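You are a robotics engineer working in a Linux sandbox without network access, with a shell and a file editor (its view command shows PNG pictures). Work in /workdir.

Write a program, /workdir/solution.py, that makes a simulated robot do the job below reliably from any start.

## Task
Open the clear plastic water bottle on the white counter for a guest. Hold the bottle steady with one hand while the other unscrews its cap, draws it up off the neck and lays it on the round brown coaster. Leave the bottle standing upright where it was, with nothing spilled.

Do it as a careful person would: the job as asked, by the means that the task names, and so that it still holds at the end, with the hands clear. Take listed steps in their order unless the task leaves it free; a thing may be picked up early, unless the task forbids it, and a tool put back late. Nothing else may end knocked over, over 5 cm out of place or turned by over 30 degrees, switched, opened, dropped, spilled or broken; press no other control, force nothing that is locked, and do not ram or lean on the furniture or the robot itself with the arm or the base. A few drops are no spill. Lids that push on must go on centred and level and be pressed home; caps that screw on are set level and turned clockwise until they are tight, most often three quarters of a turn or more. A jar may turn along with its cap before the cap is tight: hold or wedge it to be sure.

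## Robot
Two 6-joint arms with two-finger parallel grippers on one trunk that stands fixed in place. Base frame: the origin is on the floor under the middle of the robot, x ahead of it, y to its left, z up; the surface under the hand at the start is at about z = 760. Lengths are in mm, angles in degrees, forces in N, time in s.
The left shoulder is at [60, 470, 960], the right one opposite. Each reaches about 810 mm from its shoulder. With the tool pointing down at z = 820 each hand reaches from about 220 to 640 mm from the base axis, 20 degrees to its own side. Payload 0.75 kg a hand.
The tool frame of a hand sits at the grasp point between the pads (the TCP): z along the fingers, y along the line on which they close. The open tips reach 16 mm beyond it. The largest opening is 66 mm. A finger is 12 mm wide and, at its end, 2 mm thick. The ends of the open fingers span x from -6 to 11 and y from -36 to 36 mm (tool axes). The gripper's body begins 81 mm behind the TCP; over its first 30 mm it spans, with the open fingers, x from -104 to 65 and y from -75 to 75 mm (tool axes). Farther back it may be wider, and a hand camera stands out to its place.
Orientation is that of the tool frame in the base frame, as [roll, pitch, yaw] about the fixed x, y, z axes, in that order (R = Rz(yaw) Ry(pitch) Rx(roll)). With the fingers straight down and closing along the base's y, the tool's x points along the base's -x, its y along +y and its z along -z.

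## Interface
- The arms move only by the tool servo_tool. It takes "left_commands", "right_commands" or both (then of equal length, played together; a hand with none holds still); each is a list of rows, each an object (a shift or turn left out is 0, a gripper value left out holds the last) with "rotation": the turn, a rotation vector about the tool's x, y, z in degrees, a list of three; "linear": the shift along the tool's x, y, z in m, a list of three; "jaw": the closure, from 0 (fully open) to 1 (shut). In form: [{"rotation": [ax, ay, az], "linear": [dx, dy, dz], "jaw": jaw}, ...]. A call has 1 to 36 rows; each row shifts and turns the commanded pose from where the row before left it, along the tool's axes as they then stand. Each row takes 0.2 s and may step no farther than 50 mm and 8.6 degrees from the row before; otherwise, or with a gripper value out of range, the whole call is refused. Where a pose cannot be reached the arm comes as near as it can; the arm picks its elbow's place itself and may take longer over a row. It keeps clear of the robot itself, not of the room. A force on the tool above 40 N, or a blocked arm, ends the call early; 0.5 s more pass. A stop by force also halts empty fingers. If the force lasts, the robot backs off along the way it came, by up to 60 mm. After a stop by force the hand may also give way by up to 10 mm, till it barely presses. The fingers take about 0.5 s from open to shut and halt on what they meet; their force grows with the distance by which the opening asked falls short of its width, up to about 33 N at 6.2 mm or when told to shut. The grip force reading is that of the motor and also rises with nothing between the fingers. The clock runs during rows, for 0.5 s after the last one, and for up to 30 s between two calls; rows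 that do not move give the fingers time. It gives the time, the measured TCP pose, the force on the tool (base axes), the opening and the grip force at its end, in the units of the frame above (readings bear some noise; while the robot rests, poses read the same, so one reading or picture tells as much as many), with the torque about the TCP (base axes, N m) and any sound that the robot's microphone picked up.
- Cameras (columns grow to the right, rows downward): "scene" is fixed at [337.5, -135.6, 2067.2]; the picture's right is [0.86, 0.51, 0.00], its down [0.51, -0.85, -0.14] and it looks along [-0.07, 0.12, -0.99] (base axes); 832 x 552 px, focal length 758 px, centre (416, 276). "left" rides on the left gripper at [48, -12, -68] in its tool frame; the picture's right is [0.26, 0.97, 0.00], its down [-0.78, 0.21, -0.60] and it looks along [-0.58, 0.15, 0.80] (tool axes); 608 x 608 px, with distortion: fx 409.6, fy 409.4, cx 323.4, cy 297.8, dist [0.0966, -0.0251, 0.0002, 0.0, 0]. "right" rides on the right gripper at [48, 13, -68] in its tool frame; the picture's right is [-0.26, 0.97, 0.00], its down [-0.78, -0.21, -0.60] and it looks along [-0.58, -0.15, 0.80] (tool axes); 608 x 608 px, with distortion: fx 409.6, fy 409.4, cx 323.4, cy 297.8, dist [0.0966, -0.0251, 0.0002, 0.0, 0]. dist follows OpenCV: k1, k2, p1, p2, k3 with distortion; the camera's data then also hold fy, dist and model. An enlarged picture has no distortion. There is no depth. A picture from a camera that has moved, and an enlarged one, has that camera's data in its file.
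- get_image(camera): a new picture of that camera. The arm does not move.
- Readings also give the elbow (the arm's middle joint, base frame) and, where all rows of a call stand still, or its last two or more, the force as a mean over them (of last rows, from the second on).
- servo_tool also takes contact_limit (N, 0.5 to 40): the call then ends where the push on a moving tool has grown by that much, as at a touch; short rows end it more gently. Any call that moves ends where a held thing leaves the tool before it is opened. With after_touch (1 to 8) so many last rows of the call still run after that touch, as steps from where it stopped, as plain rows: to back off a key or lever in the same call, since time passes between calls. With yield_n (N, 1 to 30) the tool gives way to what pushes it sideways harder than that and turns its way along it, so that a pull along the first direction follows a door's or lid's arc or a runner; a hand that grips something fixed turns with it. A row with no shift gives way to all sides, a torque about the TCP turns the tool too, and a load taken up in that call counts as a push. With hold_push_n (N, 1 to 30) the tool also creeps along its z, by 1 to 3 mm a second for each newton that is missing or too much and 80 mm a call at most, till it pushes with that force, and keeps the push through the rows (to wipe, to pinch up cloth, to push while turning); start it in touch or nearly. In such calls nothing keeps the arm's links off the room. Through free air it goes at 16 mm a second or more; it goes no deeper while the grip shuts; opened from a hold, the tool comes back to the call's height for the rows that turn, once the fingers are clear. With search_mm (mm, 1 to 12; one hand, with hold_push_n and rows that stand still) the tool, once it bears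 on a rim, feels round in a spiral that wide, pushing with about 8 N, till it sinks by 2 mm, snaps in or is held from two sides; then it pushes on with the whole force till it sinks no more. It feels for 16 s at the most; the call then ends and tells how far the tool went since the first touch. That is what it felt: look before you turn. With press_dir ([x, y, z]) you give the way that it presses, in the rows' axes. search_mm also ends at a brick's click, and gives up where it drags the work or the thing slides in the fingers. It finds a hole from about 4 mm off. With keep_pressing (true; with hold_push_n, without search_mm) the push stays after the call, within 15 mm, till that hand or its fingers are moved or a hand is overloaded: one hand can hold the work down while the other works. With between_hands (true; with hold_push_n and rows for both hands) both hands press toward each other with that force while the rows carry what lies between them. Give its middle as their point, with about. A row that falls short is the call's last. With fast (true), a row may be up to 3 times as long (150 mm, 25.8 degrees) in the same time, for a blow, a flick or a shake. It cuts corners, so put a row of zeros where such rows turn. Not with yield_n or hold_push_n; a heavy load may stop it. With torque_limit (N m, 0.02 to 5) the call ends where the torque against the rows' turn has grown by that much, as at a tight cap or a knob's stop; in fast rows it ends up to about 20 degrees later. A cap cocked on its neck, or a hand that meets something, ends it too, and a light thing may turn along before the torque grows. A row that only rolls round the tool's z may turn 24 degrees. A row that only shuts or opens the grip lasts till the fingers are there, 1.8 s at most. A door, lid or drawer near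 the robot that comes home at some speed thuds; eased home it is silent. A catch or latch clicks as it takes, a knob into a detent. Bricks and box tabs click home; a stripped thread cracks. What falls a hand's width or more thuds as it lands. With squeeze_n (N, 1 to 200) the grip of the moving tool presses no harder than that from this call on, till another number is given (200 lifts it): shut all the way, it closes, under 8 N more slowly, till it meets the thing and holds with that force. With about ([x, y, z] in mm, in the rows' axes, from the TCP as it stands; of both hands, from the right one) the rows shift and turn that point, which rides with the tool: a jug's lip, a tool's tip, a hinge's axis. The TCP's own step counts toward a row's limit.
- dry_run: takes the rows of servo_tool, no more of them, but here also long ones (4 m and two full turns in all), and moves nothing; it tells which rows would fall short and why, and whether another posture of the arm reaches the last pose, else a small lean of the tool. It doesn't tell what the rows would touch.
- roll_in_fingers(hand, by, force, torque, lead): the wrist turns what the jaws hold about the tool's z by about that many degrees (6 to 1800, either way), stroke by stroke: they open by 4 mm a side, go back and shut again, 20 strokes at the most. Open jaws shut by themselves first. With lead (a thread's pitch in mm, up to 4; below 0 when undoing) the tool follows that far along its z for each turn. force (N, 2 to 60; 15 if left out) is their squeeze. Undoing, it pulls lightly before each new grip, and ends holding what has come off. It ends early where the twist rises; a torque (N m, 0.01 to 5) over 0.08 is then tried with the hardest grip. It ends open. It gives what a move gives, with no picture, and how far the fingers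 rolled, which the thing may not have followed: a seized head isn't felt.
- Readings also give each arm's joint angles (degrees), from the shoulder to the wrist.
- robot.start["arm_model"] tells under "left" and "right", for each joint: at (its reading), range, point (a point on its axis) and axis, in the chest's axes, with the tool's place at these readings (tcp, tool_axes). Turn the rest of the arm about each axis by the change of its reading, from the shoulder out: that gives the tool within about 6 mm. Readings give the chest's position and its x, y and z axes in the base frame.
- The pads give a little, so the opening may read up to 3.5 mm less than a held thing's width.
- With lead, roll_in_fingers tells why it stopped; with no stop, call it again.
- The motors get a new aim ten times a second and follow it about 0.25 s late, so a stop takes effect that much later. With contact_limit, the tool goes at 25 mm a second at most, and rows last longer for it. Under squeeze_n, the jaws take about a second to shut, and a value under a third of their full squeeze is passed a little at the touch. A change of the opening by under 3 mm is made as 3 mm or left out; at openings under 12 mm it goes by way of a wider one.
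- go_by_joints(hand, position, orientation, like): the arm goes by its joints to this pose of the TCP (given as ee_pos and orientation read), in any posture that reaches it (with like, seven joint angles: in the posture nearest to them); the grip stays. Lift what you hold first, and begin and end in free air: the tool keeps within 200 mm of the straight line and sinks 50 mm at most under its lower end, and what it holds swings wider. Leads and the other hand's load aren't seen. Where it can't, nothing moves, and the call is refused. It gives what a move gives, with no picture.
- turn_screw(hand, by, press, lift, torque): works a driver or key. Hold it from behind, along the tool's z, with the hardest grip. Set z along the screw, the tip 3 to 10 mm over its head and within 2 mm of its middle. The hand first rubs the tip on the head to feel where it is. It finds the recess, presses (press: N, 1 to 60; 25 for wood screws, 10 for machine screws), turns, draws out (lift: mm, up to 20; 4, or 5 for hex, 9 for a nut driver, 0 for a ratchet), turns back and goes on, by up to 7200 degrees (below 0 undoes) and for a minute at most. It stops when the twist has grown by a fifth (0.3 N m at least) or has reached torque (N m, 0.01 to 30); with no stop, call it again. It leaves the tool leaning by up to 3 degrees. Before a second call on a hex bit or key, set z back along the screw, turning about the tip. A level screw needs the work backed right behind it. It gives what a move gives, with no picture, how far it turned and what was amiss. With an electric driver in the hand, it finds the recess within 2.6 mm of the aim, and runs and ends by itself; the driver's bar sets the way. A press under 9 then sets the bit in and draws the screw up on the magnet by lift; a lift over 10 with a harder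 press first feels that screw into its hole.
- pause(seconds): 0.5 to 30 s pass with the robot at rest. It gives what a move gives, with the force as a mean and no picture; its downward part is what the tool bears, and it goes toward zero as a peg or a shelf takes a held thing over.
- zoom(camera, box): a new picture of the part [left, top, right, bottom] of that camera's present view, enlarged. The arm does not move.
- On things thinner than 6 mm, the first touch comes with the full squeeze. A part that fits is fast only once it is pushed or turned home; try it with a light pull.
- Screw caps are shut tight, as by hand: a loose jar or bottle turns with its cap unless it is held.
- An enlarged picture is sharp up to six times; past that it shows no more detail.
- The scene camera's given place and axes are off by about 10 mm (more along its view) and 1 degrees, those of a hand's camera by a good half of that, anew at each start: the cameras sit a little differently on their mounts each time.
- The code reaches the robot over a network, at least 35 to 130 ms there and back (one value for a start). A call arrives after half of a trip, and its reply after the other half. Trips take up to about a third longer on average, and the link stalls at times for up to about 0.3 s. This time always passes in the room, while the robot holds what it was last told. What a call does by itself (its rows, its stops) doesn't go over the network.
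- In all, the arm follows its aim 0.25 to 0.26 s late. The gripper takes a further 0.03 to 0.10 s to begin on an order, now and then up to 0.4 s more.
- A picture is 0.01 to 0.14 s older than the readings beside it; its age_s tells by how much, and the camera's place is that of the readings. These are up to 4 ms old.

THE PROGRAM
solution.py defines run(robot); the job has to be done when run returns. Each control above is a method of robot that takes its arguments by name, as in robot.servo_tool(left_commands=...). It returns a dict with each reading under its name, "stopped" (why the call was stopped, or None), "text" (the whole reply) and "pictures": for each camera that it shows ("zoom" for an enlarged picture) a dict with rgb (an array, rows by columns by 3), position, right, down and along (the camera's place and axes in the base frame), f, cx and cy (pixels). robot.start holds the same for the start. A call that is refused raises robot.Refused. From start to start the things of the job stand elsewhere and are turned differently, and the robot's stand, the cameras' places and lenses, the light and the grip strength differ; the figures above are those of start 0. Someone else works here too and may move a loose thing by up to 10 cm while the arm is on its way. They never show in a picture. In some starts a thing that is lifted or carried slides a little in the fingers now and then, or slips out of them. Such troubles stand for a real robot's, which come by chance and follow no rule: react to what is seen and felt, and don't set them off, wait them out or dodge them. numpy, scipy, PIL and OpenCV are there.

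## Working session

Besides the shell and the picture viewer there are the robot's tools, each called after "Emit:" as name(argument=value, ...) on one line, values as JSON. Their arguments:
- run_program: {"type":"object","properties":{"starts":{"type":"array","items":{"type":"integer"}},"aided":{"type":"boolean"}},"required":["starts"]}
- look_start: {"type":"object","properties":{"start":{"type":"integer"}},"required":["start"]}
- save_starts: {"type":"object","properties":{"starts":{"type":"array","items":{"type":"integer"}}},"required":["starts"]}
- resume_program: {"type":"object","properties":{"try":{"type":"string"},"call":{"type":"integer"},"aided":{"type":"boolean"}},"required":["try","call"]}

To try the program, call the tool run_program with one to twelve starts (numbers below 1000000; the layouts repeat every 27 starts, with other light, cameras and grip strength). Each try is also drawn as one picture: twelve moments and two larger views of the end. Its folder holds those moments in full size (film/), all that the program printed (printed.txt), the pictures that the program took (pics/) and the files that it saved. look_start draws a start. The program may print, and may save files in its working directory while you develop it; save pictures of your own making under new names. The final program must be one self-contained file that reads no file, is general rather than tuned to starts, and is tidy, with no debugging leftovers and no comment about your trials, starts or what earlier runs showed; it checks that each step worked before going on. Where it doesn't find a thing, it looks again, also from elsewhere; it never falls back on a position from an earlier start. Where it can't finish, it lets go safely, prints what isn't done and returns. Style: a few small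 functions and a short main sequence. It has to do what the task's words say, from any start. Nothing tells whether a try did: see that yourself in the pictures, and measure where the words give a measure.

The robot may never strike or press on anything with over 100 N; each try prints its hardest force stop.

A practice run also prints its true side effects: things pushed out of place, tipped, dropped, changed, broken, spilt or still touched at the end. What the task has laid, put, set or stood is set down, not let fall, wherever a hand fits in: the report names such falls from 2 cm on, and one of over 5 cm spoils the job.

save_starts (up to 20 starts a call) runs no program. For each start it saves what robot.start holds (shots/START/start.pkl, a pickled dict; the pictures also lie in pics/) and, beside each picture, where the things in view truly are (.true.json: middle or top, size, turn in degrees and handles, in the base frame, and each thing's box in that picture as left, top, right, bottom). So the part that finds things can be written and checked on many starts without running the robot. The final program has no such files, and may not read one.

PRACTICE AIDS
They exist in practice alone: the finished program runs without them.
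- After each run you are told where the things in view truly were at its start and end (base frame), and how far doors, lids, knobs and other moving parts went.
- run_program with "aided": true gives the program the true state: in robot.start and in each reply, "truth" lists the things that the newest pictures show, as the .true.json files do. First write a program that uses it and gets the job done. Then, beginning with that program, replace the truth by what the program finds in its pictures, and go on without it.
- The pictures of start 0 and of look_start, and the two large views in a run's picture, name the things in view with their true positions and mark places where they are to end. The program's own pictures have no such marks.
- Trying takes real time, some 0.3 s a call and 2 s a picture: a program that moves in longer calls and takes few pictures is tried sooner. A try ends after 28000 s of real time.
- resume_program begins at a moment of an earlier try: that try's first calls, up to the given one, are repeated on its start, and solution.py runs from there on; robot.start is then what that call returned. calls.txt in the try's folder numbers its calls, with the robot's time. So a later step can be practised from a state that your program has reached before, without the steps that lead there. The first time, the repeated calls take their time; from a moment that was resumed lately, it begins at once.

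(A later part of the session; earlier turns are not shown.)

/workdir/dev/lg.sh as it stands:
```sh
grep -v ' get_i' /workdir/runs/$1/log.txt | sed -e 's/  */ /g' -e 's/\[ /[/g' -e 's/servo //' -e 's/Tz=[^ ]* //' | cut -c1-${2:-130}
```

Emit:
run_program(starts=[823,831,824,1081,1097,1124,1094,1105,1085,1098,1090,1096], aided=true)

```text
start 823: the program ran to its end; ended at 151 s after 324 calls; force stops 10, the hardest at 40 N; side effects: none; picture: runs/021_start823/film.png
truly, at the start (base frame, mm): water bottle middle [340.0, 103.0, 866.0], turned 64.0 degrees; coaster middle [277.0, -113.0, 763.0], turned 16.0 degrees; lid middle [340.0, 103.0, 970.0], turned 64.0 degrees; amber glass middle [540.0, 320.0, 821.0], turned 20.0 degrees; used clear glass middle [550.0, 180.0, 819.0], turned 0.0 degrees
truly, at the end (base frame, mm): water bottle middle [337.0, 102.0, 866.0], turned 63.0 degrees; coaster middle [277.0, -113.0, 763.0], turned 16.0 degrees; used clear glass middle [550.0, 180.0, 819.0], turned 0.0 degrees; amber glass middle [540.0, 320.0, 821.0], turned 20.0 degrees
e left arm was stopped (stopped in row 11 (left hand): the force on the tool passed its limit at 40 N (the readings are from after the stop) (hand on the other arm); the commanded pose is now the measured one)
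[107] trouble: the left arm was stopped (stopped in row 6 (left hand): the force on the tool passed its limit at 40 N (the readings are from after the stop) (hand on the other arm); the commanded pose is now the measured one)
[137] trouble: the left arm was stopped (stopped in row 5 (left hand): the force on the tool passed its limit at 40 N (the readings are from after the stop) (hand on the other arm); the commanded pose is now the measured one)
[168] trouble: the left arm was stopped (stopped in row 5 (left hand): the force on the tool passed its limit at 40 N (the readings are from after the stop) (hand on the other arm); the commanded pose is now the measured one)
[199] trouble: the left arm was stopped (stopped in row 5 (left hand): the force on the tool passed its limit at 40 N (the readings are from after the stop) (hand on the other arm); the commanded pose is now the measured one)
[229] trouble: the left arm was stopped (stopped in row 5 (left hand): the force on the tool passed its limit at 40 N (the readings are from after the stop) (hand on the other arm); the commanded pose is now the measured one)
[259] trouble: the left arm was stopped (stopped in row 5 (left hand): the force on the tool passed its limit at 40 N (the readings are from after the stop) (hand on the other arm); the commanded pose is now the measured one)
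[290] trouble: the left arm was stopped (stopped in row 5 (left hand): the force on the tool passed its limit at 40 N (the readings are from after the stop) (hand on the other arm); the commanded pose is now the measured one)
[321] trouble: the left arm was stopped (stopped in row 5 (left hand): the force on the tool passed its limit at 40 N (the readings are from after the stop) (hand on the other arm); the commanded pose is now the measured one)
[324] trouble: the left arm was stopped (stopped in row 8 (left hand): the force on the tool passed its limit at 40 N (the readings are from after the stop) (hand on the other arm); the commanded pose is now the measured one)
Not done: the cap is not on the coaster, as the left arm was stopped (stopped in row 5 (left hand): the force on the tool passed its limit at 40 N (the readings are from after the stop) (hand on the other arm); the commanded pose is now the measured one).

start 831: the program ran to its end; ended at 153 s after 247 calls; force stops 4, the hardest at 43 N; side effects: none; picture: runs/021_start831/film.png
truly, at the start (base frame, mm): water bottle middle [311.0, 126.0, 866.0], turned -129.0 degrees; coaster middle [350.0, -39.0, 763.0], turned -58.0 degrees; lid middle [311.0, 126.0, 970.0], turned -129.0 degrees; amber glass middle [540.0, 320.0, 821.0], turned 20.0 degrees; used clear glass middle [550.0, 180.0, 819.0], turned 0.0 degrees
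truly, at the end (base frame, mm): water bottle middle [309.0, 124.0, 866.0], turned -124.0 degrees; coaster middle [350.0, -39.0, 763.0], turned -58.0 degrees; lid middle [396.0, 52.0, 766.0], turned -110.0 degrees; used clear glass middle [550.0, 180.0, 819.0], turned 0.0 degrees; amber glass middle [540.0, 320.0, 821.0], turned 20.0 degrees
mode L 0
[83] trouble: the left arm was stopped (stopped in row 7 (right hand): the force on the tool passed its limit at 40 N (the readings are from after the stop) (hand on the other arm); the commanded pose is now the measured one)
[89] trouble: the left arm was stopped (stopped in row 6 (left hand): the force on the tool passed its limit at 43 N (the readings are from after the stop) (hand on the other arm); the commanded pose is now the measured one)
[91] trouble: the left arm was stopped (stopped in row 5 (left hand): the force on the tool passed its limit at 40 N (the readings are from after the stop) (hand on the other arm); the commanded pose is now the measured one)
[93] trouble: the left arm was stopped (stopped in row 15 (left hand): the force on the tool passed its limit at 40 N (the readings are from after the stop) (hand on the other arm); the commanded pose is now the measured one)
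[98] trouble: the left arm was stopped (stopped in row 14 (left hand): the arm was blocked (hand on the other arm); the commanded pose is now the measured one)
[134] trouble: there is no way down for the cap
[170] trouble: there is no way down for the cap
[206] trouble: there is no way down for the cap
[242] trouble: there is no way down for the cap
Not done: the cap is not on the coaster, as there is no way down for the cap.

start 824: the program ran to its end; ended at 161 s after 126 calls; force stops 0; side effects: none; picture: runs/021_start824/film.png
truly, at the start (base frame, mm): water bottle middle [415.0, 138.0, 866.0], turned 43.0 degrees; coaster middle [282.0, -269.0, 763.0], turned 101.0 degrees; lid middle [415.0, 138.0, 970.0], turned 43.0 degrees; amber glass middle [540.0, 320.0, 821.0], turned 20.0 degrees; used clear glass middle [550.0, 180.0, 819.0], turned 0.0 degrees
truly, at the end (base frame, mm): water bottle middle [414.0, 136.0, 866.0], turned 46.0 degrees; coaster middle [283.0, -269.0, 763.0], turned 101.0 degrees; amber glass middle [540.0, 320.0, 821.0], turned 20.0 degrees; used clear glass middle [550.0, 180.0, 819.0], turned 0.0 degrees; lid middle [287.0, -263.0, 772.0], turned -32.0 degrees
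truly, parts that move: top right drawer unit drawer slides from 0 (shut) to 455 (open) mm: 0 at the start, 0 to 0 on the way, 0 at the end; second right drawer unit drawer slides from 0 (shut) to 455 (open) mm: 0 at the start, 0 to 0 on the way, 0 at the end
mode  0
The bottle is open and its cap lies on the coaster.

start 1081: the program ran to its end; ended at 119 s after 81 calls; force stops 0; side effects: none; picture: runs/021_start1081/film.png
truly, at the start (base frame, mm): water bottle middle [466.0, -2.0, 866.0], turned -23.0 degrees; coaster middle [345.0, -54.0, 763.0], turned -79.0 degrees; lid middle [466.0, -2.0, 970.0], turned -23.0 degrees; used clear glass middle [600.0, 230.0, 819.0], turned 0.0 degrees; amber glass middle [590.0, 370.0, 821.0], turned 20.0 degrees
truly, at the end (base frame, mm): water bottle middle [459.0, -3.0, 866.0], turned -22.0 degrees; coaster middle [342.0, -57.0, 763.0], turned -79.0 degrees; lid middle [337.0, -47.0, 772.0], turned -104.0 degrees; used clear glass middle [600.0, 230.0, 819.0], turned 0.0 degrees; amber glass middle [590.0, 370.0, 821.0], turned 20.0 degrees
truly, parts that move: top right drawer unit drawer slides from 0 (shut) to 455 (open) mm: 0 at the start, 0 to 0 on the way, 0 at the end
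mode L 0
The bottle is open and its cap lies on the coaster.

start 1097: the program ran to its end; ended at 157 s after 118 calls; force stops 0; side effects: none; picture: runs/021_start1097/film.png
truly, at the start (base frame, mm): water bottle middle [316.0, 182.0, 866.0], turned -99.0 degrees; coaster middle [438.0, 124.0, 763.0], turned -107.0 degrees; lid middle [316.0, 182.0, 970.0], turned -99.0 degrees; used clear glass middle [262.0, 516.0, 819.0], turned 45.0 degrees
truly, at the end (base frame, mm): water bottle middle [315.0, 176.0, 866.0], turned -99.0 degrees; coaster middle [439.0, 126.0, 763.0], turned -106.0 degrees; lid middle [438.0, 123.0, 772.0], turned 171.0 degrees
truly, parts that move: top right drawer unit drawer slides from 0 (shut) to 455 (open) mm: 0 at the start, 0 to 0 on the way, 0 at the end
mode  0
The bottle is open and its cap lies on the coaster.

start 1124: the program ran to its end; ended at 151 s after 110 calls; force stops 0; side effects: none; picture: runs/021_start1124/film.png
truly, at the start (base frame, mm): water bottle middle [316.0, 182.0, 866.0], turned -99.0 degrees; coaster middle [438.0, 124.0, 763.0], turned -107.0 degrees; lid middle [316.0, 182.0, 970.0], turned -99.0 degrees; used clear glass middle [262.0, 516.0, 819.0], turned 45.0 degrees
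truly, at the end (base frame, mm): water bottle middle [314.0, 177.0, 866.0], turned -99.0 degrees; coaster middle [438.0, 123.0, 763.0], turned -107.0 degrees; used clear glass middle [262.0, 516.0, 819.0], turned 45.0 degrees; lid middle [438.0, 118.0, 772.0], turned 155.0 degrees
truly, parts that move: top right drawer unit drawer slides from 0 (shut) to 455 (open) mm: 0 at the start, 0 to 0 on the way, 0 at the end; second right drawer unit drawer slides from 0 (shut) to 455 (open) mm: 0 at the start, 0 to 0 on the way, 0 at the end; third right drawer unit drawer slides from 0 (shut) to 455 (open) mm: 0 at the start, 0 to 0 on the way, 0 at the end
mode  0
The bottle is open and its cap lies on the coaster.

start 1094: the program ran to its end; ended at 442 s after 414 calls; force stops 0; side effects: spare water/cap is still touched; picture: runs/021_start1094/film.png
truly, at the start (base frame, mm): water bottle middle [415.0, 138.0, 866.0], turned 43.0 degrees; coaster middle [282.0, -269.0, 763.0], turned 101.0 degrees; lid middle [415.0, 138.0, 970.0], turned 43.0 degrees; amber glass middle [540.0, 320.0, 821.0], turned 20.0 degrees; used clear glass middle [550.0, 180.0, 819.0], turned 0.0 degrees
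truly, at the end (base frame, mm): water bottle middle [413.0, 124.0, 866.0], turned 46.0 degrees; coaster middle [282.0, -269.0, 763.0], turned 101.0 degrees; lid middle [190.0, 357.0, 772.0], turned 179.0 degrees; amber glass middle [540.0, 320.0, 821.0], turned 20.0 degrees; used clear glass middle [550.0, 180.0, 819.0], turned 0.0 degrees
mode  0
[116] trouble: the right hand does not settle at its grip
[209] trouble: the right hand does not settle at its grip
[240] trouble: no camera shows the cap
[268] trouble: no camera shows the cap
[296] trouble: no camera shows the cap
[324] trouble: no camera shows the cap
[352] trouble: no camera shows the cap
[380] trouble: no camera shows the cap
[408] trouble: no camera shows the cap
Not done: the cap is not off the bottle, as no camera shows the cap.

start 1105: the program ran to its end; ended at 179 s after 127 calls; force stops 0; side effects: none; picture: runs/021_start1105/film.png
truly, at the start (base frame, mm): water bottle middle [393.0, -6.0, 866.0], turned 107.0 degrees; coaster middle [521.0, -174.0, 763.0], turned 110.0 degrees; lid middle [393.0, -6.0, 970.0], turned 107.0 degrees
truly, at the end (base frame, mm): water bottle middle [390.0, -11.0, 866.0], turned 106.0 degrees; coaster middle [561.0, -87.0, 763.0], turned 110.0 degrees; lid middle [557.0, -88.0, 772.0], turned -4.0 degrees
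truly, parts that move: top right drawer unit drawer slides from 0 (shut) to 455 (open) mm: 0 at the start, 0 to 0 on the way, 0 at the end
mode B 200.8
The bottle is open and its cap lies on the coaster.

start 1085: the program ran to its end; ended at 164 s after 145 calls; force stops 0; side effects: none; picture: runs/021_start1085/film.png
truly, at the start (base frame, mm): water bottle middle [438.0, -63.0, 866.0], turned 150.0 degrees; coaster middle [388.0, -186.0, 763.0], turned -63.0 degrees; lid middle [438.0, -63.0, 970.0], turned 150.0 degrees; used clear glass middle [600.0, 130.0, 819.0], turned 0.0 degrees
truly, at the end (base frame, mm): water bottle middle [437.0, -66.0, 866.0], turned 153.0 degrees; coaster middle [389.0, -184.0, 763.0], turned -63.0 degrees; lid middle [381.0, -186.0, 772.0], turned -88.0 degrees; used clear glass middle [600.0, 130.0, 819.0], turned 0.0 degrees
mode C 1
[75] trouble: injected drop
The bottle is open and its cap lies on the coaster.

start 1098: the program ran to its end; ended at 189 s after 141 calls; force stops 0; side effects: coaster was pushed out of place; picture: runs/021_start1098/film.png
truly, at the start (base frame, mm): water bottle middle [490.0, -88.0, 866.0], turned -37.0 degrees; coaster middle [370.0, -163.0, 763.0], turned 13.0 degrees; lid middle [490.0, -88.0, 970.0], turned -37.0 degrees; used clear glass middle [600.0, 130.0, 819.0], turned 0.0 degrees
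truly, at the end (base frame, mm): water bottle middle [490.0, -89.0, 866.0], turned -36.0 degrees; coaster middle [425.0, -154.0, 763.0], turned 60.0 degrees; lid middle [407.0, -164.0, 772.0], turned -150.0 degrees; used clear glass middle [600.0, 130.0, 819.0], turned 0.0 degrees; amber glass middle [590.0, 270.0, 821.0], turned 20.0 degrees
truly, parts that move: top right drawer unit drawer slides from 0 (shut) to 455 (open) mm: 0 at the start, 0 to 0 on the way, 0 at the end; second right drawer unit drawer slides from 0 (shut) to 455 (open) mm: 0 at the start, 0 to 0 on the way, 0 at the end; third right drawer unit drawer slides from 0 (shut) to 455 (open) mm: 0 at the start, 0 to 0 on the way, 0 at the end
mode B 90.7
The bottle is open and its cap lies on the coaster.

start 1090: the program ran to its end; ended at 142 s after 101 calls; force stops 0; side effects: none; picture: runs/021_start1090/film.png
truly, at the start (base frame, mm): water bottle middle [418.0, -76.0, 866.0], turned 6.0 degrees; coaster middle [312.0, -281.0, 763.0], turned 86.0 degrees; lid middle [418.0, -76.0, 970.0], turned 6.0 degrees; used clear glass middle [600.0, 180.0, 819.0], turned 0.0 degrees
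truly, at the end (base frame, mm): water bottle middle [415.0, -79.0, 866.0], turned 8.0 degrees; coaster middle [310.0, -279.0, 763.0], turned 87.0 degrees; lid middle [310.0, -267.0, 772.0], turned -100.0 degrees; used clear glass middle [600.0, 180.0, 819.0], turned 0.0 degrees
truly, parts that move: top right drawer unit drawer slides from 0 (shut) to 455 (open) mm: 0 at the start, 0 to 0 on the way, 0 at the end; second right drawer unit drawer slides from 0 (shut) to 455 (open) mm: 0 at the start, 0 to 0 on the way, 0 at the end
mode  0
The bottle is open and its cap lies on the coaster.

start 1096: the program ran to its end; ended at 131 s after 93 calls; force stops 0; side effects: none; picture: runs/021_start1096/film.png
truly, at the start (base frame, mm): water bottle middle [412.0, 68.0, 866.0], turned -66.0 degrees; coaster middle [307.0, -259.0, 763.0], turned 178.0 degrees; lid middle [412.0, 68.0, 970.0], turned -66.0 degrees; amber glass middle [590.0, 270.0, 821.0], turned 20.0 degrees; used clear glass middle [600.0, 130.0, 819.0], turned 0.0 degrees
truly, at the end (base frame, mm): water bottle middle [409.0, 63.0, 866.0], turned -67.0 degrees; coaster middle [311.0, -260.0, 763.0], turned 178.0 degrees; lid middle [303.0, -267.0, 772.0], turned -168.0 degrees; amber glass middle [590.0, 270.0, 821.0], turned 20.0 degrees; used clear glass middle [600.0, 130.0, 819.0], turned 0.0 degrees
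truly, parts that move: top right drawer unit drawer slides from 0 (shut) to 455 (open) mm: 0 at the start, 0 to 0 on the way, 0 at the end; second right drawer unit drawer slides from 0 (shut) to 455 (open) mm: 0 at the start, 0 to 0 on the way, 0 at the end
mode  0
The bottle is open and its cap lies on the coaster.
```

```bash
cd /workdir && sh dev/lg.sh 021_start1094 190 | sed -E 's/\(l z[^)]*\) //' | awk '/^(9[0-9]|1[01][0-9]|12[0-9]) /{p=1} /^12[5-9] /{exit} p' | head -90; grep -E 'plan_sw|jaw=1' runs/021_start1094/log.txt | cut -c1-200
```

```text
91 rx6 t=100 p=[399.7 130.9 979.6] F=[-8 -21 1] o=66.0 g=0.0 | w [414 133 867] y45 t0 | l [414 133 972] y-169 t0 
 # fit_cap ([409.5 139. 980.6], [-0.1 -1.8 0. ], 0.00203)
 # fit_cap ([409.5 139. 980.6], [-0.1 -1.8 0. ], 0.00203)
93 rx6 t=102 p=[402.8 131. 978.8] F=[-7 -21 1] o=66.0 g=0.1 | w [414 133 867] y45 t0 | l [414 133 972] y-169 t0 
 # fit_cap ([409.4 138.4 980.8], [-0.1 -2.1 0. ], 0.00217)
 # fit_cap ([409.4 138.4 980.8], [-0.1 -2.1 0. ], 0.00217)
95 rx6 t=104 p=[403.5 132.2 979.2] F=[-9 -20 0] o=66.0 g=0.0 | w [414 133 866] y45 t0 | l [414 133 972] y-169 t0 
 # fit_cap ([408.9 138. 981.3], [-0.6 -1.7 0. ], 0.00193)
 # fit_cap ([409.6 138.1 981.6], [0.5 -2.6 0. ], 0.00268)
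97 rx2 jaw=1.00 t=105 p=[402.8 133.8 979.4] F=[-8 -18 2] o=30.1 g=28.3 | w [414 133 867] y45 t0 | l [414 133 972] y-168 t0 
98 rx15 t=108 p=[398.8 119.4 990.3] F=[11 22 -1] o=30.4 g=29.0 | w [409 128 868] y43 t4 | l [402 123 973] y-139 t4 right hand out of reach, approached as far as the arm can:
99 rx15 hold_push_n=2 t=111 p=[396.7 117.9 990.8] F=[8 12 -10] o=30.4 g=29.0 | w [408 126 868] y43 t5 | l [400 121 973] y-138 t5 
100 rx2 jaw=0.00 t=112 p=[394.2 118.4 992.4] F=[2 2 -9] o=66.0 g=0.0 | w [414 133 867] y45 t0 | l [414 133 972] y-136 t0 
101 rx3 t=113 p=[383.8 102.8 1009.2] F=[11 19 -1] o=66.0 g=0.0 | w [414 133 867] y45 t0 | l [414 133 972] y-136 t0 
102 rx5 t=115 p=[393.1 108.4 1020.8] F=[-5 -17 1] o=66.0 g=0.1 | w [414 133 867] y45 t0 | l [414 133 972] y-136 t0 
103 rx7 t=117 p=[419.6 115.3 984.4] F=[-8 -15 2] o=66.0 g=0.0 | w [414 133 867] y45 t0 | l [414 133 972] y-136 t0 
 # fit_cap ([407.1 135. 979.8], [-1. -1.1 0. ], 0.00201)
 # fit_cap ([407.2 135. 979.8], [-0.9 -1.1 0. ], 0.00218)
105 rx5 t=119 p=[424.7 140.2 977.9] F=[-11 -23 -2] o=66.0 g=0.1 | w [415 133 867] y45 t0 | l [414 133 972] y-136 t0 
 # fit_cap ([411. 136.2 984.8], [1.7 -3. 0. ], 0.00304)
 # fit_cap ([410.8 136.3 984.3], [-0. -3.6 0. ], 0.00701)
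107 rx7 t=121 p=[404. 152.9 980.6] F=[-5 -9 1] o=66.0 g=0.0 | w [415 133 867] y45 t0 | l [414 133 972] y-136 t0 right hand out of reach, approached as far as the arm can: ro
 # fit_cap ([414.8 146.2 990.7], [1.3 -3.9 0. ], 0.0263)
 # fit_cap ([415.1 145.8 990.8], [1.6 -2.4 0. ], 0.00333)
109 rx7 t=123 p=[393.5 143.9 991.9] F=[-8 -23 -1] o=66.0 g=0.1 | w [415 133 867] y45 t0 | l [414 133 972] y-136 t0 
 # fit_cap ([412.5 141.9 981.6], [-0.1 -0.6 0. ], 0.00297)
 # fit_cap ([412.5 141.9 981.6], [-0.1 -0.6 0. ], 0.00297)
111 rx7 t=125 p=[391.8 130. 979.3] F=[-8 -21 2] o=66.0 g=0.0 | w [414 133 867] y45 t0 | l [414 133 972] y-136 t0 
 # fit_cap ([409. 138.3 977.7], [-2. -0.7 0. ], 0.0021)
 # fit_cap ([408.9 138.3 977.7], [-1.8 -1.2 0. ], 0.00246)
113 rx6 t=127 p=[398.7 123.2 975. ] F=[-7 -19 3] o=66.0 g=0.1 | w [415 133 866] y45 t0 | l [414 133 972] y-136 t0 
 # fit_cap ([410.6 133.8 974.1], [-3.5 -0.6 0. ], 0.00248)
 # fit_cap ([410.6 133.8 974.1], [-3.5 -0.8 0. ], 0.00245)
115 rx6 t=128 p=[405.2 121. 972.6] F=[-8 -17 3] o=66.0 g=0.1 | w [415 133 866] y45 t0 | l [415 133 972] y-136 t0 
 # fit_cap ([408.8 132.7 975.4], [-3.2 -0. 0. ], 0.00239)
 # fit_cap ([408.8 132.7 975.4], [-3.2 -0. 0. ], 0.0025)
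 # TROUBLE the right hand does not settle at its grip
117 rx2 jaw=0.00 t=130 p=[405.4 121.3 972.6] F=[-7 -16 2] o=66.0 g=0.1 | w [415 133 866] y45 t0 | l [415 133 972] y-136 t0 
118 rx8 t=132 p=[354.1 82. 1005.5] F=[7 18 -5] o=66.0 g=0.1 | w [415 133 866] y45 t0 | l [415 133 972] y-136 t0 
119 rx4 t=133 p=[345.3 75.3 1086.5] F=[2 1 -8] o=66.0 g=0.1 | w [415 133 866] y45 t0 | l [415 133 972] y-136 t0 
120 go_by right t=135 p=[286.5 -43.6 1072.7] F=[-11 -18 -10] o=66.0 g=0.0 | w [415 133 866] y45 t0 | l [415 133 972] y-136 t0 
121 lx2 jaw=0.00 t=136 p=[404.4 126.5 930.9] F=[1 -3 2] o=66.0 g=0.0 (r z1073.1 w66.0) | w [415 133 866] y45 t0 | l [415 133 972] y-136 t0 
122 lx8 t=139 p=[366.1 184. 953.2] F=[8 -6 -10] o=66.0 g=0.0 (r z1073.2 w66.0) | w [415 133 866] y45 t0 | l [415 133 972] y-136 t0 
124 lx6 t=140 p=[365.4 183.9 1088.6] F=[2 -1 -10] o=66.0 g=0.0 (r z1073.3 w66.0) | w [415 133 866] y45 t0 | l [415 133 972] y-136 t0 
   # plan_swing (50, [40.9 50.9 60.9 70.9 80.9])
   # plan_swing (60, [40.3 50.3 60.3 70.3 80.3])
17 servo lx2 jaw=1.00 t=18 p=[404.  129.1 928.2] F=[-4  5  6] Tz=-0.09 o=43.0 g=28.6 (r z1038.9 w66.0) | w [414 137 867] y44 t0 | l [414 137 970] y44 t0 
   # plan_swing (60, [34.8 47.3 59.8 72.3 84.8])
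39 servo rx2 jaw=1.00 (l z930.6 w40.9) t=36 p=[403.6 136.4 981.2] F=[ -8 -18   1] Tz=0.05 o=30.6 g=29.2 | w [414 136 867] y45 t0 | l [415 136 970] y45 t0 
50 servo rx2 jaw=1.00 (l z932.1 w40.2) t=49 p=[401.1 133.1 979.5] F=[ -6 -13   1] Tz=-0.05 o=30.6 g=29.2 | w [414 135 867] y46 t1 | l [413 133 971] y74 t1 
61 servo rx2 jaw=1.00 (l z933.4 w39.1) t=62 p=[401.  132.9 980.7] F=[ -6 -14   0] Tz=-0.06 o=30.4 g=29.1 | w [414 134 867] y46 t1 | l [414 133 971] y104 t1 
80 servo rx2 jaw=1.00 (l z934.8 w38.0) t=84 p=[402.5 134.9 979.8] F=[ -9 -21   1] Tz=0.17 o=30.4 g=29.0 | w [414 135 867] y46 t0 | l [414 134 971] y135 t0 
97 servo rx2 jaw=1.00 (l z936.9 w36.6) t=105 p=[402.8 133.8 979.4] F=[ -8 -18   2] Tz=-0.16 o=30.1 g=28.3 | w [414 133 867] y45 t0 | l [414 133 972] y-168 t0 
   # plan_swing (50, [35.8 48.3 60.8 73.3 85.8])
   # plan_swing (60, [35.2 47.7 60.2 72.7 85.2])
144 servo lx2 jaw=1.00 t=164 p=[404.3 125.2 927.8] F=[-6  6  3] Tz=-0.03 o=43.0 g=28.3 (r z1039.4 w66.0) | w [415 133 867] y45 t0 | l [415 133 972] y-136 t0 
   # plan_swing (60, [34.5 47.  59.5 72.  84.5])
164 servo rx2 jaw=1.00 (l z928.5 w42.8) t=180 p=[404.  131.  979.9] F=[ -8 -18   0] Tz=-0.1 o=30.6 g=29.2 | w [414 131 867] y45 t1 | l [415 130 972] y-136 t1 
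174 servo rx2 jaw=1.00 (l z928.8 w42.6) t=195 p=[402.3 128.2 978.9] F=[ -6 -12   2] Tz=-0.12 o=30.4 g=28.8 | w [411 127 867] y45 t1 | l [414 127 973] y-104 t2 
190 servo rx2 jaw=1.00 (l z929.8 w42.1) t=215 p=[400.2 127.  979.8] F=[ -5 -12   1] Tz=-0.03 o=30.6 g=28.5 | w [411 127 867] y45 t2 | l [414 128 973] y-66 t2 
```

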